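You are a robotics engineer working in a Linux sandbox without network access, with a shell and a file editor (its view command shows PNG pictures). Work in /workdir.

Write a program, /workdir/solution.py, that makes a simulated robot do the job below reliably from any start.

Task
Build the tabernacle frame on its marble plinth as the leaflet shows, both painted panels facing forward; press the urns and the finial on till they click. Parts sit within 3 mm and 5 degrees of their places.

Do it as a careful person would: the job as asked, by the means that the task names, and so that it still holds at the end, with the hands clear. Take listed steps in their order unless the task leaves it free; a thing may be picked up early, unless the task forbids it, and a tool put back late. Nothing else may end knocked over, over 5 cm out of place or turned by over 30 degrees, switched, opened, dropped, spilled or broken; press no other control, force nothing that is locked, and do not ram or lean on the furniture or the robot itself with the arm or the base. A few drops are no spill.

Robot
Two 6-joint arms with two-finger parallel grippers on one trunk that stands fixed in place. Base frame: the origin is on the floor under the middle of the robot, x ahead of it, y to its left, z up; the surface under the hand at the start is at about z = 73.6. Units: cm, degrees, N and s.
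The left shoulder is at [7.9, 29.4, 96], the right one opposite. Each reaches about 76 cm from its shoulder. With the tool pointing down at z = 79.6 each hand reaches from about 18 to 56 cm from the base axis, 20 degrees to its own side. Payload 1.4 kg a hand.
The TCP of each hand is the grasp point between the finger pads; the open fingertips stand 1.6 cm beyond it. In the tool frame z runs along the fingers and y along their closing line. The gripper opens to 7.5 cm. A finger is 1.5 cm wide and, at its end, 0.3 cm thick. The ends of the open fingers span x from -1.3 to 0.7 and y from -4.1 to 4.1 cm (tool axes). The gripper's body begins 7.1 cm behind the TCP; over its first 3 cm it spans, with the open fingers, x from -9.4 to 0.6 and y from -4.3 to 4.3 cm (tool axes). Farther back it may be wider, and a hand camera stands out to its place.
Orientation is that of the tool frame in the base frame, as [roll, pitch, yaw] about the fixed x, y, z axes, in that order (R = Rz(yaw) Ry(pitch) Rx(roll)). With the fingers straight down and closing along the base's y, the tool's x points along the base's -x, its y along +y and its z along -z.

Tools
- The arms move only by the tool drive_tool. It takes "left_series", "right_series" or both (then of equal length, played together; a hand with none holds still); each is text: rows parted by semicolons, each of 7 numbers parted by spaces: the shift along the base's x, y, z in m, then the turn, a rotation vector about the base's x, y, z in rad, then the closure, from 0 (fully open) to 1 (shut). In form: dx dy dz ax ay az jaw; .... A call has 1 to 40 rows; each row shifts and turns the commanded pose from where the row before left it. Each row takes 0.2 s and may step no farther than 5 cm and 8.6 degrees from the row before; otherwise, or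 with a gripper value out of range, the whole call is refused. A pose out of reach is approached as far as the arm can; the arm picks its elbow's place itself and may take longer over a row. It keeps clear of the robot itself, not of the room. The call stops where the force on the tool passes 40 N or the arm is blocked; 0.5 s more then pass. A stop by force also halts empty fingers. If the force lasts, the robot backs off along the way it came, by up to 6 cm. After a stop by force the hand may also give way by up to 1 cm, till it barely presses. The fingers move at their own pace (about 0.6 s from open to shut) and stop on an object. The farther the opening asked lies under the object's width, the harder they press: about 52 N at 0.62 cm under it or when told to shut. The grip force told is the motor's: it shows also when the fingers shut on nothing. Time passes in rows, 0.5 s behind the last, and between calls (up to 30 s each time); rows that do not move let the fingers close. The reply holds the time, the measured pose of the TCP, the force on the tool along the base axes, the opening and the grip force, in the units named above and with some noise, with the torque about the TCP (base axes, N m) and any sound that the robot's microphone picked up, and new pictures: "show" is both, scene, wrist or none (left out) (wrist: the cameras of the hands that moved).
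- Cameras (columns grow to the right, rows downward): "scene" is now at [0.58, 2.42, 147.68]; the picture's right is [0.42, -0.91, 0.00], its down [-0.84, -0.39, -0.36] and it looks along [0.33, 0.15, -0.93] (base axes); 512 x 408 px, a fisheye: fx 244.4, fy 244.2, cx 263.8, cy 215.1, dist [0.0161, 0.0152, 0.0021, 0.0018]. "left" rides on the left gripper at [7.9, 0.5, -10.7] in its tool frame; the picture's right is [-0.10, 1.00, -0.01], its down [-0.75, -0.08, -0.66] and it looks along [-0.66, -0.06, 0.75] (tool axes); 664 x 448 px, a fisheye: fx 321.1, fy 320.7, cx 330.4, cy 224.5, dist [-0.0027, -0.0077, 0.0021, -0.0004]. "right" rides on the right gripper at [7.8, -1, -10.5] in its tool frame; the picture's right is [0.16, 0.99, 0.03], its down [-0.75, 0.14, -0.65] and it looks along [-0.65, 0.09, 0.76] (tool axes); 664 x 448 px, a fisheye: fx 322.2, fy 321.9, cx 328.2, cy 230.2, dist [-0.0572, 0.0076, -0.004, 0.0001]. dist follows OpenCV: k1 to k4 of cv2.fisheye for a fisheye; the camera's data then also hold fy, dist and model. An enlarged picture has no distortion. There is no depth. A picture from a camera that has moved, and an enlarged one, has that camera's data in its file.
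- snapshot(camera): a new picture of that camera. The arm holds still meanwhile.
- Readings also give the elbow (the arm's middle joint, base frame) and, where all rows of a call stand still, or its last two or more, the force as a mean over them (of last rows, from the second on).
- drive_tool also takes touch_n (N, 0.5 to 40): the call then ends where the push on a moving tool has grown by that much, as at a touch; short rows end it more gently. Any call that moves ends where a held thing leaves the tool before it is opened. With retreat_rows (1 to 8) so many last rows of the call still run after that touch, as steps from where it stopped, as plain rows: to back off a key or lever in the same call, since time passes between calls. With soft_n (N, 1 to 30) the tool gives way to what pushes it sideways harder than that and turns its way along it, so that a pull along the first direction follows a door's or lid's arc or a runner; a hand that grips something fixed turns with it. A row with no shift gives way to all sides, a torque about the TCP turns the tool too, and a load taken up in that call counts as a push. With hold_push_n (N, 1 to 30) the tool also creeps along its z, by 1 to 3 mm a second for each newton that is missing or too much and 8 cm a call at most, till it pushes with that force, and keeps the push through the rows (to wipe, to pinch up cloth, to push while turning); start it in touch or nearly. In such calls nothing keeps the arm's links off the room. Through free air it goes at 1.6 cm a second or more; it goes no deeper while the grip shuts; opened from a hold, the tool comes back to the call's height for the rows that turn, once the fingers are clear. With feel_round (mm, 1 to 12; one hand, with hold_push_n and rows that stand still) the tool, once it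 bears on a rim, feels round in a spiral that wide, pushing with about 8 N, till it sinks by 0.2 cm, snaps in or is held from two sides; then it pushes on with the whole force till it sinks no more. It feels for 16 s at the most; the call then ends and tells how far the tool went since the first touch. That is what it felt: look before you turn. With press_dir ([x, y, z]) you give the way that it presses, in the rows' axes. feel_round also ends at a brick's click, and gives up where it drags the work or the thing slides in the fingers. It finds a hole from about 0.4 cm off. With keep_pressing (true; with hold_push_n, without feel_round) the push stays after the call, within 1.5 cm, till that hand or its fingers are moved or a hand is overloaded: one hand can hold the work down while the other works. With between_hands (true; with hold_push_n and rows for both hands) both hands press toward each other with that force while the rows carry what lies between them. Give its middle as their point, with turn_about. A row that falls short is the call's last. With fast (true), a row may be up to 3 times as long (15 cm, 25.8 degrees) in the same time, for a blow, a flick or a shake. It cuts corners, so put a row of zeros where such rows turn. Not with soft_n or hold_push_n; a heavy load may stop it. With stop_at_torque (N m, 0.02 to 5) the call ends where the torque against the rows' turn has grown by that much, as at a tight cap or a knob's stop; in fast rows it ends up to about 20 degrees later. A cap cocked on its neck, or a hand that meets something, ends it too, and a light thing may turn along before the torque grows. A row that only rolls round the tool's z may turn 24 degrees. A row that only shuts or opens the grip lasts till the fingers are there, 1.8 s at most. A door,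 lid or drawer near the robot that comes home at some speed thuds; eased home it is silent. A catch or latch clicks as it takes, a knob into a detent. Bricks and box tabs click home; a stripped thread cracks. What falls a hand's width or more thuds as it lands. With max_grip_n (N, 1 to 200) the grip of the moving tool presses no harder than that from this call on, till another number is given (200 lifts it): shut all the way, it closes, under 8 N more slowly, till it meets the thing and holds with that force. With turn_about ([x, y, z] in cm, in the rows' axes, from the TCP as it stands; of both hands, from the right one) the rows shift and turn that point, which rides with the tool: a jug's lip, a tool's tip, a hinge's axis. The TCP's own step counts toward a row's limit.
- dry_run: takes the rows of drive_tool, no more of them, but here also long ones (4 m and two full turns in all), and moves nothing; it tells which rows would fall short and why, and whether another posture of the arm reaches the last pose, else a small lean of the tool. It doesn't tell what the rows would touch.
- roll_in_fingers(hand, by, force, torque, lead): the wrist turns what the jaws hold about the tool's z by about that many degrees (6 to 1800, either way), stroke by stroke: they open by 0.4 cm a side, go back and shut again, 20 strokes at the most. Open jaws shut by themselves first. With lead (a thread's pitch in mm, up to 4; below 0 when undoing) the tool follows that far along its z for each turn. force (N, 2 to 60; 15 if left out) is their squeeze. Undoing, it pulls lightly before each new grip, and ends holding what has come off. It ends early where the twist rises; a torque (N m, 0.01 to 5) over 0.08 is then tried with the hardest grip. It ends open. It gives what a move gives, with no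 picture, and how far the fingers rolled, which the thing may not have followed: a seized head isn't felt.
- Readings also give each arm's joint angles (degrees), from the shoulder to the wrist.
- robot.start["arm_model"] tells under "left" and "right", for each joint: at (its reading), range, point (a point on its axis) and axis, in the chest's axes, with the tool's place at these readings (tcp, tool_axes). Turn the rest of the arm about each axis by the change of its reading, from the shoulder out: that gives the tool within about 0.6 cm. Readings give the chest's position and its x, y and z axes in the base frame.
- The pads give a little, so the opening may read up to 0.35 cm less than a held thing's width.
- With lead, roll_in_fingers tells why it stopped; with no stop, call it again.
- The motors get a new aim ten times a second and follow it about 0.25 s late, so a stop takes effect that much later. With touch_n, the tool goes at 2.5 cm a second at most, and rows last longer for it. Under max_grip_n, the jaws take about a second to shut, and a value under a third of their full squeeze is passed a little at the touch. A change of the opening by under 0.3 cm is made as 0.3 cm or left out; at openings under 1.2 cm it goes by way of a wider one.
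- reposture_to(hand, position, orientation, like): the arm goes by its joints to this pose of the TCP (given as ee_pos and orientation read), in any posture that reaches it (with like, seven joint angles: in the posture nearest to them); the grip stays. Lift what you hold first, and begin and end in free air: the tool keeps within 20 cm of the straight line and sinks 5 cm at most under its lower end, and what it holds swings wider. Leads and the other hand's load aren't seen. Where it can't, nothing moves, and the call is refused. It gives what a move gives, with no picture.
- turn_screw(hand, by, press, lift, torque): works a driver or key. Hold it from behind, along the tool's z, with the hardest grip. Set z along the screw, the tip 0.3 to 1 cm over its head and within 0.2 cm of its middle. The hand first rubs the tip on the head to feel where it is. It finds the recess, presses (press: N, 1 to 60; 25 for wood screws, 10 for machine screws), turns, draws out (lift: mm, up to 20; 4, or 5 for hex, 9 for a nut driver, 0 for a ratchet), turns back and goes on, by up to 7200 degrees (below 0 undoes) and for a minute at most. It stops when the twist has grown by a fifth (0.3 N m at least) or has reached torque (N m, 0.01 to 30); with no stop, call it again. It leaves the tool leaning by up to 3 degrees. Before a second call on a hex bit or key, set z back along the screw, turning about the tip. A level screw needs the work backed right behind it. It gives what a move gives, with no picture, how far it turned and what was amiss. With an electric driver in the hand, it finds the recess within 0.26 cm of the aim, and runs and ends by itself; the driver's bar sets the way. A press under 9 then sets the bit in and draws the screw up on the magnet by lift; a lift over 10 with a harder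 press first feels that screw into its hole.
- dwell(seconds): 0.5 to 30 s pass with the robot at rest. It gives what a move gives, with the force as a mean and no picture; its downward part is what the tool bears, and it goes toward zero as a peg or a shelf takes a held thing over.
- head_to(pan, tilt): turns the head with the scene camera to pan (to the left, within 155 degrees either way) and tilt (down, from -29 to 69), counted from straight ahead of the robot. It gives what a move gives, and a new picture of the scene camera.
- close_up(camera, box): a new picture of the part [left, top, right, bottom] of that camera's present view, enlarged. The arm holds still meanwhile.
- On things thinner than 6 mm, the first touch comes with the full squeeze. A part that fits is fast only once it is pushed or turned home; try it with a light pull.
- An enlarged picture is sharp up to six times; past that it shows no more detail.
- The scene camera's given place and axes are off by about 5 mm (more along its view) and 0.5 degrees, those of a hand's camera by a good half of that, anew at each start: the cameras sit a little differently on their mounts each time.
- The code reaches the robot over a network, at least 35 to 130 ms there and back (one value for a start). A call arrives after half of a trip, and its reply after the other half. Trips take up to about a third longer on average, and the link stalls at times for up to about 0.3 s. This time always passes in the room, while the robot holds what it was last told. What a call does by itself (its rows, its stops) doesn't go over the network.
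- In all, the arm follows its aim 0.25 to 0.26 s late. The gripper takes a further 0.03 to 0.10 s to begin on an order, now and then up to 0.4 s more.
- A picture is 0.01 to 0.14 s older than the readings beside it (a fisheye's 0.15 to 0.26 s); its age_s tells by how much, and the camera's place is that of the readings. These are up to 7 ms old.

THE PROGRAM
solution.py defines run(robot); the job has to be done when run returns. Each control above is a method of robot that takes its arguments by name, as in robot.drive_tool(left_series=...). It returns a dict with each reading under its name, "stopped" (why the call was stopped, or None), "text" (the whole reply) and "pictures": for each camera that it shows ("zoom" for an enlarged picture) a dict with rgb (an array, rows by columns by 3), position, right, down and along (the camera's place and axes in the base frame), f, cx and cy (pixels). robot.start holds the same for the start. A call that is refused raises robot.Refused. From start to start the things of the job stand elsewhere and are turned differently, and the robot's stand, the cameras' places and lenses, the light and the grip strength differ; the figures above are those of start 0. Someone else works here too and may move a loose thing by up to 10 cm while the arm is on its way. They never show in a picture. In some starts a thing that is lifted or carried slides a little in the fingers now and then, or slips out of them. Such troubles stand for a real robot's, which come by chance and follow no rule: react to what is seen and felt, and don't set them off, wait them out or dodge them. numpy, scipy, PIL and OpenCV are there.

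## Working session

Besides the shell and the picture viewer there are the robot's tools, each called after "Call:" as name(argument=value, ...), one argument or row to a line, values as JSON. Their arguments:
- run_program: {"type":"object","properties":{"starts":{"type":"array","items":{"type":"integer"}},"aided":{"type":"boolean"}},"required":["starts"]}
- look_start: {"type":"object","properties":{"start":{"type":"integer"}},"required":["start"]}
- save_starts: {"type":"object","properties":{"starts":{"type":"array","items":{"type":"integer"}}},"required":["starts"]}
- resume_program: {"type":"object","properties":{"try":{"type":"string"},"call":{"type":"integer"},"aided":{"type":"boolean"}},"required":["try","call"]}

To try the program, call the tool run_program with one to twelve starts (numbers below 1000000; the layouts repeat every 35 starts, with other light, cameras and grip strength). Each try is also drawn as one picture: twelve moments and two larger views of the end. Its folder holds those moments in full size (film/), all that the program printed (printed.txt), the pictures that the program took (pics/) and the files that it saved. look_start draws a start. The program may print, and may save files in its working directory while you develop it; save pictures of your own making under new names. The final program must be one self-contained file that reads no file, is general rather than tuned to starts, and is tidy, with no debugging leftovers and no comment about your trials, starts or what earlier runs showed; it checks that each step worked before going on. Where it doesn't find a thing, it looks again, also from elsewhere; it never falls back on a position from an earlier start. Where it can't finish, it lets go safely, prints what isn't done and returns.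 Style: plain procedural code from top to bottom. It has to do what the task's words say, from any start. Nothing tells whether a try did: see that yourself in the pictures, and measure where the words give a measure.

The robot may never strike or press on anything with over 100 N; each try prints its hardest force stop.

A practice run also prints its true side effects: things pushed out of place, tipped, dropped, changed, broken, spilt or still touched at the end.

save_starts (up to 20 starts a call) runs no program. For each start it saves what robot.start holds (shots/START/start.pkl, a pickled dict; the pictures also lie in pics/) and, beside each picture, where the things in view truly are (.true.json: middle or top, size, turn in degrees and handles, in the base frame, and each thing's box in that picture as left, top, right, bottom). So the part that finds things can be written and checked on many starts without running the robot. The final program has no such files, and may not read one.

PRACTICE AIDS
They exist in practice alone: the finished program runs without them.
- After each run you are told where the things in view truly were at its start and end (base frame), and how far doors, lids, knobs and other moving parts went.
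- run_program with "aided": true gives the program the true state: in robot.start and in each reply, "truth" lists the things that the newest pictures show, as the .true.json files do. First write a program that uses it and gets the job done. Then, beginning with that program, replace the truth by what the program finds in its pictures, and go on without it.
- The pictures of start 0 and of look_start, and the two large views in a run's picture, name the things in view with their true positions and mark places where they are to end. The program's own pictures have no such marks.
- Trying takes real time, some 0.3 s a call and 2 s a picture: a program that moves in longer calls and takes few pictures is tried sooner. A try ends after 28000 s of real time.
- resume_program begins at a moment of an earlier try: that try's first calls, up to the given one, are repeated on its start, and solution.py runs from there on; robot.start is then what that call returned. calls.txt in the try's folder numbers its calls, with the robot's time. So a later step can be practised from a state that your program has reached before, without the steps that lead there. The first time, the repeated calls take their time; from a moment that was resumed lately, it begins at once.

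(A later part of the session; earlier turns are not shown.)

Call:
resume_program(
  try="056_start188",
  call=261,
  aided=true,
)

```text
start 188: the program ran to its end; ended at 598 s after 35 calls; force stops 0; side effects: none; picture: runs/057_start188/film.png
truly, at the start (base frame, cm): marble plinth middle [43.1, 8.9, 77.1], turned 2.0 degrees; blue pedestal middle [35.9, -8.9, 77.9], turned -98.0 degrees; column base middle [71.3, -15.6, 76.7], turned 70.0 degrees; red column middle [55.8, -16.4, 81.1], turned 102.0 degrees; column capital middle [53.0, 20.1, 76.3], turned 13.0 degrees; blue pedestal middle [49.0, -40.1, 77.9], turned 68.0 degrees; column base middle [37.5, -4.1, 76.7], turned 10.0 degrees; red column middle [56.9, -25.0, 81.1], turned 118.0 degrees; column capital middle [49.0, -7.3, 76.3], turned -127.0 degrees; blue apron panel middle [60.8, 7.5, 77.2], turned 94.0 degrees; gilt sill middle [50.8, 34.8, 76.1], turned -88.0 degrees; landscape panel middle [64.7, -21.8, 81.8], turned 1.0 degrees; blue frieze middle [42.9, 34.5, 77.5], turned 89.0 degrees; gilt cornice middle [35.4, 26.4, 76.4], turned -89.0 degrees; gilt pediment middle [62.3, 40.0, 77.7], turned 49.0 degrees; gilt urn middle [58.6, -2.9, 76.6], turned -45.0 degrees
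truly, at the end (base frame, cm): marble plinth middle [43.1, 8.9, 77.1], turned 2.0 degrees; blue pedestal middle [50.3, 9.2, 79.8], turned 2.0 degrees; column base middle [35.9, 8.7, 82.7], turned 65.0 degrees; red column middle [55.8, -16.4, 81.1], turned 102.0 degrees; column capital middle [53.0, 20.1, 76.3], turned 13.0 degrees; blue pedestal middle [35.9, 8.6, 79.8], turned 92.0 degrees; column base middle [50.3, 9.1, 82.7], turned 21.0 degrees; red column middle [56.9, -25.0, 81.1], turned 118.0 degrees; column capital middle [49.0, -7.3, 76.3], turned -127.0 degrees; blue apron panel middle [43.0, 8.9, 78.6], turned -178.0 degrees; gilt sill middle [43.1, 8.9, 80.9], turned 2.0 degrees; landscape panel middle [40.2, -13.2, 81.8], turned 30.0 degrees; blue frieze middle [42.9, 34.5, 77.5], turned 89.0 degrees; gilt cornice middle [35.4, 26.4, 76.4], turned -89.0 degrees; gilt pediment middle [62.3, 40.0, 77.7], turned 49.0 degrees; gilt urn middle [58.6, -2.9, 76.6], turned -45.0 degrees
```

Call:
resume_program(
  try="056_start196",
  call=297,
  aided=true,
)

```text
start 196: the program ran to its end; ended at 755 s after 79 calls; force stops 0; side effects: none; picture: runs/058_start196/film.png
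truly, at the start (base frame, cm): marble plinth middle [39.3, 4.0, 76.4], turned -107.0 degrees; blue pedestal middle [36.2, -9.5, 77.3], turned 172.0 degrees; column base middle [51.7, 9.8, 76.1], turned -101.0 degrees; red column middle [49.7, -24.0, 80.4], turned 50.0 degrees; column capital middle [31.9, -30.0, 75.7], turned -127.0 degrees; blue pedestal middle [30.2, -13.8, 77.3], turned -119.0 degrees; column base middle [66.2, -30.3, 76.1], turned 53.0 degrees; red column middle [50.1, -30.4, 80.4], turned 169.0 degrees; column capital middle [55.2, -35.0, 75.7], turned -51.0 degrees; blue apron panel middle [55.6, 3.8, 76.6], turned 93.0 degrees; gilt sill middle [28.2, 36.6, 75.5], turned 89.0 degrees; landscape panel middle [57.3, -28.8, 81.0], turned -180.0 degrees; blue frieze middle [33.9, 18.3, 76.8], turned 174.0 degrees; gilt cornice middle [47.4, 29.4, 75.8], turned 93.0 degrees; gilt pediment middle [54.8, 40.6, 77.0], turned -117.0 degrees; gilt urn middle [58.0, -38.4, 76.0], turned 130.0 degrees
truly, at the end (base frame, cm): marble plinth middle [39.3, 4.0, 76.4], turned -107.0 degrees; blue pedestal middle [41.4, 10.6, 79.1], turned 162.0 degrees; column base middle [41.4, 10.6, 81.8], turned -104.0 degrees; red column middle [49.7, -24.0, 80.4], turned 50.0 degrees; column capital middle [31.9, -30.0, 75.7], turned -127.0 degrees; blue pedestal middle [37.2, -2.6, 79.1], turned -107.0 degrees; column base middle [37.2, -2.6, 81.8], turned 77.0 degrees; red column middle [50.1, -30.4, 80.4], turned 169.0 degrees; column capital middle [55.2, -35.0, 75.7], turned -51.0 degrees; gilt sill middle [39.3, 3.9, 80.1], turned -108.0 degrees; landscape panel middle [42.0, -32.3, 81.0], turned 180.0 degrees; blue frieze middle [33.9, 18.4, 76.8], turned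 174.0 degrees; gilt cornice middle [47.4, 29.4, 75.8], turned 93.0 degrees; gilt pediment middle [54.8, 40.6, 77.0], turned -117.0 degrees; gilt urn middle [57.8, -38.6, 76.0], turned -157.0 degrees; gilt urn middle [39.0, -43.0, 76.0], turned 43.0 degrees
```

Call:
resume_program(
  try="053_start172",
  call=506,
  aided=true,
)

```text
start 172: the program ran to its end; ended at 1048 s after 90 calls; force stops 0; side effects: none; picture: runs/059_start172/film.png
truly, at the start (base frame, cm): marble plinth middle [46.8, -5.0, 76.5], turned -87.0 degrees; blue pedestal middle [34.3, -46.4, 77.4], turned 100.0 degrees; column base middle [37.4, -21.9, 76.2], turned 120.0 degrees; red column middle [45.7, -31.3, 80.5], turned 86.0 degrees; column capital middle [28.6, -29.9, 75.8], turned 98.0 degrees; blue pedestal middle [52.9, -42.7, 77.4], turned -44.0 degrees; column base middle [37.2, -1.8, 76.2], turned 160.0 degrees; red column middle [44.1, -38.3, 80.5], turned -140.0 degrees; column capital middle [54.9, -19.6, 75.8], turned 94.0 degrees; blue apron panel middle [54.3, -2.4, 76.7], turned 74.0 degrees; gilt sill middle [32.1, 7.8, 75.6], turned -99.0 degrees; landscape panel middle [52.8, -36.7, 81.2], turned 156.0 degrees; blue frieze middle [37.5, 32.4, 76.9], turned -117.0 degrees; gilt cornice middle [50.6, 31.8, 75.9], turned -148.0 degrees; gilt pediment middle [61.2, 27.0, 77.1], turned -90.0 degrees; gilt urn middle [32.5, -8.1, 76.1], turned -124.0 degrees
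truly, at the end (base frame, cm): marble plinth middle [46.8, -5.0, 76.5], turned -87.0 degrees; column base middle [47.1, -12.1, 82.0], turned -118.0 degrees; red column middle [47.1, -12.1, 87.8], turned 133.0 degrees; column capital middle [46.6, 2.0, 91.7], turned 92.0 degrees; column base middle [46.5, 2.0, 82.0], turned -156.0 degrees; red column middle [46.5, 2.0, 87.8], turned -133.0 degrees; column capital middle [47.1, -12.1, 91.7], turned -178.0 degrees; gilt sill middle [46.8, -5.1, 80.3], turned -87.0 degrees; landscape panel middle [46.8, -5.1, 86.2], turned -87.0 degrees; blue frieze middle [46.8, -5.1, 94.3], turned 92.0 degrees; gilt cornice middle [46.8, -5.1, 95.3], turned 92.0 degrees; gilt pediment middle [64.8, 26.4, 76.1], turned -90.0 degrees; gilt urn middle [32.5, -8.1, 76.1], turned -124.0 degrees; gilt urn middle [29.0, -23.5, 76.1], turned -39.0 degrees; red finial middle [39.6, 20.4, 76.0], turned -106.0 degrees
```

```bash
cd /workdir && wc -l src/*.py && tail -40 runs/059_start172/log.txt
```

```text
    16 src/00_head.py
    61 src/10_geom.py
   113 src/20_shapes.py
   124 src/25_kit.py
   210 src/30_camera.py
    98 src/40_fit.py
   229 src/50_find.py
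   160 src/60_arm.py
    68 src/62_body.py
   255 src/65_move.py
   166 src/70_look.py
   311 src/80_plan.py
   168 src/82_stock.py
   369 src/85_skill.py
   117 src/90_run.py
  2465 total
 506   16s dump pediment
 506   17s >> Setback: no hand can bring the pediment to its seat
 515   24s   find [] [] missing []
 515   24s dump pediment
 515   24s >> Setback: no hand can bring the pediment to its seat
 524   32s   find [] [] missing []
 524   32s dump pediment
 524   32s >> Setback: no hand can bring the pediment to its seat
 533   38s   find [] [] missing []
 533   38s dump pediment
 533   39s >> Setback: no hand can bring the pediment to its seat
 542   45s   find [] [] missing []
 542   45s dump pediment
 542   45s >> Setback: no hand can bring the pediment to its seat
 551   52s   find [] [] missing []
 551   52s dump pediment
 551   52s >> Setback: no hand can bring the pediment to its seat
 560   58s   find [] [] missing []
 560   58s dump pediment
 560   58s >> Setback: no hand can bring the pediment to its seat
 569   65s   find [] [] missing []
 569   65s dump pediment
 569   65s >> Setback: no hand can bring the pediment to its seat
 578   71s   find [] [] missing []
 578   71s dump pediment
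 578   71s >> Setback: no hand can bring the pediment to its seat
 587   77s   find [] [] missing []
 587   77s dump pediment
 587   77s >> Setback: no hand can bring the pediment to its seat
 596   83s   find [] [] missing []
 596   83s dump pediment
 596   84s >> Setback: no hand can bring the pediment to its seat
 596   84s open [('pediment', 0, 21.8, 0.8), ('finial', 0, 25.4, 0.9), ('urn', -8.3, 21.8, 0.9), ('urn', 8.3, 21.8, 0.9)]
```

```bash
cd /workdir && cat exp/e3.py && cat exp/dbg.py && cat tools/build.py && cat src/90_run.py
```

```text
RESUME=None
_run=run
def run(robot):
    if RESUME:
        w=restore(robot,RESUME);build(w);withdraw(w)
    else: _run(Spy(robot));w=DBG['world']
    log('open',open_seats(w))
    dump(w,'w%04d'%DBG['calls'])
STOP=None
_work_left=work_left
def carry_on(w,_c=carry_on):
    if STOP and open_seats(w)[0][0]==STOP: raise Stop()
    _c(w)
class Stop(Exception): pass
def build(w,_b=build):
    try: _b(w)
    except Stop: pass
_get_bearings=get_bearings
def get_bearings(w,*a): DBG['world']=w;return _get_bearings(w,*a)
# ---- development hooks (not part of the final program)
import pickle,time,traceback
np.set_printoptions(precision=2,suppress=True,linewidth=200)
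LOG=open('log.txt','w');T0=time.time();DBG={'calls':0,'truth':None,'t':0,'world':None}
def log(*a): print('%4d %4.0fs'%(DBG['calls'],time.time()-T0),*a,file=LOG,flush=True)
class Spy:
    def __init__(s,r): s.r=r;s.start=r.start;s.Refused=r.Refused
    def __getattr__(s,n):
        f=getattr(s.r,n)
        def g(**k):
            o=f(**k);DBG['calls']+=1
            if o.get('truth'):
                DBG['truth']=o['truth']
                with open('truth.pkl','ab') as T: pickle.dump((DBG['calls'],n,o['truth']),T)
            if n=='head_to': DBG['truth0']=o.get('truth');DBG['head']=o
            if n=='drive_tool':
                ex=[l for l in o['text'].split('\n') if l and not l.startswith(('t:','left_','right_','chest','head','left joints allow','right joints allow','truth','stops so far'))]
                DBG['text']=[l[:150] for l in o['text'].split('\n') if 'joints allow' in l] if DBG.get('verbose') else ''
                if ex or o['stopped']: log('   !',o['stopped'],[e[:200] for e in ex])
            return o
        return g
def dump(world,name):
    w={k:v for k,v in world.items() if k not in('robot','grips','shapes','fixtures','racks','easel','room','table')};w['overview']={k:v for k,v in w['overview'].items() if k not in('rgb','tones')}
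    ps=w['parts']+[w['mat']];sh=[p.pop('shape') for p in ps]
    pickle.dump((w,DBG.get('truth0') if name[0]=='w' else DBG['truth'],DBG['calls']),open(name+'.pkl','wb'))
    for p,s in zip(ps,sh): p['shape']=s
_locate_hand=locate_hand
def locate_hand(world,arm,picture,ignored=()):
    DBG['world']=world
    if 'grips' in world: dump(world,'k%04d'%DBG['calls'])
    arm['trim']=np.eye(4);q=solve_joints(arm,camera_pose(picture)@inverse(arm['mount']))[0];E=true_links(arm,q)[-1]@true_mount(arm)
    v=_locate_hand(world,arm,picture,ignored)
    log('  look',arm['name'],q.round(),'m%.2f'%v['matched'],'d%.2f a%.2f'%(length(eye_of(v)-E[:3,3]),length(turn_between(E,v['camera']['pose']))))
    return v
_mosaic=mosaic
def mosaic(tiles,*k):
    if 'tiles' not in DBG: DBG['tiles']=1;pickle.dump((DBG['head'],tiles),open('survey.pkl','wb'))
    return _mosaic(tiles,*k)
def restore(robot,path):
    w,DBG['truth0'],DBG['calls']=pickle.load(open('/workdir/runs/'+path+'.pkl','rb'))
    w['robot']=Spy(robot);w.setdefault('ghosts',[]);w.setdefault('unsure',False);w.setdefault('failures',[]);furnish(w);w['grips']={k:grips(k,w['shapes'][k],w['scale'],np.array([7.9,0,-10.6])) for k in PINCHES};DBG['world']=w;DBG['tiles']=1
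    for a in w['arms']: read_arm(a,robot.start);a['aim']=a['read'];a.setdefault('pressed',None)
    return w
def shot(view,things,name):
    if isinstance(view,list): return [shot(v,things,name+'_s'*k) for k,v in enumerate(view)]
    im=np.ascontiguousarray(np.clip(view['rgb']-30,0,255).astype(np.uint8)[...,::-1])
    for t in things:
        p,_,w,_=seen_contour(view,t,blockers(DBG['world']))
        for u,k in zip(project(view,p),w): cv2.circle(im,tuple(np.round(u*8).astype(int)),4,(0,255,0) if k>.5 else (255,0,255),-1,cv2.LINE_AA,3)
    cv2.imwrite('o%04d_%s.jpg'%(DBG['calls'],name),im[::-1,::-1] if view['dist'] is not None else im)
_see_held=see_held
def see_held(world,arm,view,*a):
    p=arm['held'];h=p['in_hand'];m=-1
    try: m=_see_held(world,arm,view,*a)
    finally: d=p['in_hand']@inverse(h);log('  held',p['kind'],'m%.2f'%m,d[:3,3],turn_between(np.eye(4),d),'w',arm['width'])
    return m
def truth_of(kind):
    return [(t['centre'],t['yaw'],t['tilt'],t['foot_top_z']) for t in DBG['truth'] or [] if kind in t['name']]
_pick_up=pick_up
def pick_up(w,mv):
    log('==',mv['part']['kind'],'%.0f'%mv['cost'],mv['arm']['name'],mv['final'],'w%.1f tilt %.0f %.0f'%(mv['width'],angle(mv['tool'][:3,2],-Z),angle((mv['place']@mv['grip'])[:3,2],-Z)));return _pick_up(w,mv)
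_advance=advance
def advance(w,seat):
    dump(w,'w%04d'%DBG['calls']);log('dump',seat[0]);return _advance(w,seat)
import builtins
def print(*a,**k):
    if 'file' not in k:
        log('>>',*a)
        if isinstance(a[-1],ValueError): log('>> CRASH',traceback.format_exc())
    else: builtins.print(*a,**k)
_find_parts=find_parts
def find_parts(w,view):
    n=len(w['parts']);m=missing_kinds(w);_find_parts(w,view)
    log('  find',m if len(m)<6 else len(m),[(p['kind'],round(float(p['score']),2),round(angle(p['pose'][:3,2],Z))) for p in w['parts'][n:]][-6:],'missing',missing_kinds(w));shot(view,w['parts'],'find')
_finish_off=finish_off
def finish_off(w,p):
    dump(w,'w%04d'%DBG['calls']);log('dump press',p['kind']);return _finish_off(w,p)
_drive=drive
def drive(w,arm,readings,touching=False,**o):
    a0=arm['aim']
    try: return _drive(w,arm,readings,touching,**o)
    finally: log('      d',arm['name'][0],'T' if touching else 'F',len(readings),(readings[-1]-a0)[:3,3],'miss',(arm['read']-readings[-1])[:3,3],'%.1f'%length(turn_between(readings[-1],arm['read'])),arm['force'].round(),arm['joints'].round(),DBG.get('text',''))
import glob,sys,re
def source(extra=()):
    s='\n'.join(open(f).read().rstrip('\n')+'\n' for f in sorted(glob.glob('/workdir/src/*.py')))
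    if not extra: s=re.sub(r'^ *(log|shot)\(.*\n','',s,flags=re.M)
    for e in extra: s+='\n\n'+open(e).read()
    return s
if __name__=='__main__':
    open('/workdir/solution.py','w').write(source(sys.argv[1:]))
    open('/workdir/tools/sol.py','w').write(source())

# ---------------------------------------------------------------- the job

def open_seats(world):
    taken = [part['seat'] for part in frame_parts(world)]
    return [seat for step in STEPS for seat in step if seat not in taken]


def unpressed(world):
    return [part for part in frame_parts(world) if part['kind'] in PRESSED and not part.get('clicked')]


def twisted(world, degrees):
    return [part for part in frame_parts(world) if part.get('twist', 0) > degrees]


def to_finish(world):
    return [part for part in twisted(world, 2.5) + unpressed(world) if part.get('regrips', 0) < 4]


def advance(world, seat):
    """Make one carry toward filling a seat. A tool pose counts among the failures till its step has worked."""
    kind = seat[0]
    parts = loose_parts(world, kind)
    if not parts or 'plinth' in missing_kinds(world):
        raise Setback('the %s is not in sight' % ('plinth' if parts else kind))
    if kind in PANELS and not parts[0].get('faced'):
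        check_face(world, parts[0])
    move = plan_rescue(world) or plan_step(world, seat)
    park(world, other_arm(world, move['arm']))
    world['failures'].append(move['tool'])
    if pick_up(world, move):
        world['failures'][-1] = move['place'] @ move['grip']
        if move['final']:
            seat_part(world, move['arm'], move['place'], seat)
            world['unsure'] |= kind == 'base'
        else:
            set_down(world, move['arm'], move['place'])
    world['failures'].pop()


def free_hands(world):
    """Put down what a hand still holds, and open and raise a hand that has shut on something else or on nothing."""
    for arm in world['arms']:
        if arm['opening'] == 0:
            glide(world, arm, tool_pose(arm))
            if arm['held'] and arm['width'] > SHUT:
                lift(world, arm, 2.5)
                see_held(world, arm, look(world, arm))
                put_away(world, arm)
            else:
                world['parts'] = without(world['parts'], arm['held'])
                let_go(world, arm)


def attempt(step, *arguments):
    """Do a step, and tell whether it worked."""
    try:
        step(*arguments)
    except (Setback, ValueError) as why:
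        print('Setback:', why)
        return False
    return True


def carry_on(world):
    if world['unsure']:
        free_hands(world)
        take_stock(world)
        world['unsure'] = False
    if to_finish(world):
        finish_off(world, to_finish(world)[0])
    elif open_seats(world):
        advance(world, open_seats(world)[0])


def work_left(world):
    return 2 * len(open_seats(world)) + len(to_finish(world))


def build(world):
    """Fill the seats in the leaflet's order.

    See how things stand after a setback or a thud, after the bases, which can drop off unheard, and at the end.
    """
    least_left, fruitless, world['unsure'] = work_left(world), 0, bool(missing_kinds(world))
    while fruitless < 22:
        last_look = not work_left(world)
        world['unsure'] |= last_look
        if not attempt(carry_on, world):
            world['unsure'] = True
        elif last_look and not work_left(world):
            return
        fruitless = 0 if work_left(world) < least_left else fruitless + 1 + world['unsure']
        least_left = min(work_left(world), least_left)


def withdraw(world):
    """Leave the hands empty and clear of the work."""
    any(attempt(free_hands, world) for _ in range(3))
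    for arm in world['arms']:
        if arm['held']:
            attempt(touch_down, world, arm, (tool_pose(arm) - world['table']['pose'])[2, 3])
        any(attempt(park, world, arm) for _ in range(2))


def run(robot):
    world = {'robot': robot, 'arms': [make_arm(robot.start, name) for name in ('left', 'right')], 'parts': [],
             'ghosts': [], 'failures': [], 'unsure': False, 'rearward': X, 'chance': np.random.default_rng(0)}
    raised = all(attempt(follow, world, arm, [arm['joints'], PARKED]) for arm in world['arms'])
    if raised and any(attempt(get_bearings, world, pan) for pan in (5, -3, 13)):
        build(world)
        withdraw(world)
    undone = ['the %s is not in place' % seat[0] for seat in open_seats(world)]
    undone += ['the %s has not clicked on' % part['kind'] for part in unpressed(world)]
    undone += ['the %s sits askew' % part['kind'] for part in twisted(world, 5)]
    print('Not done: ' + '; '.join(undone) if undone else 'The frame is built.')
```

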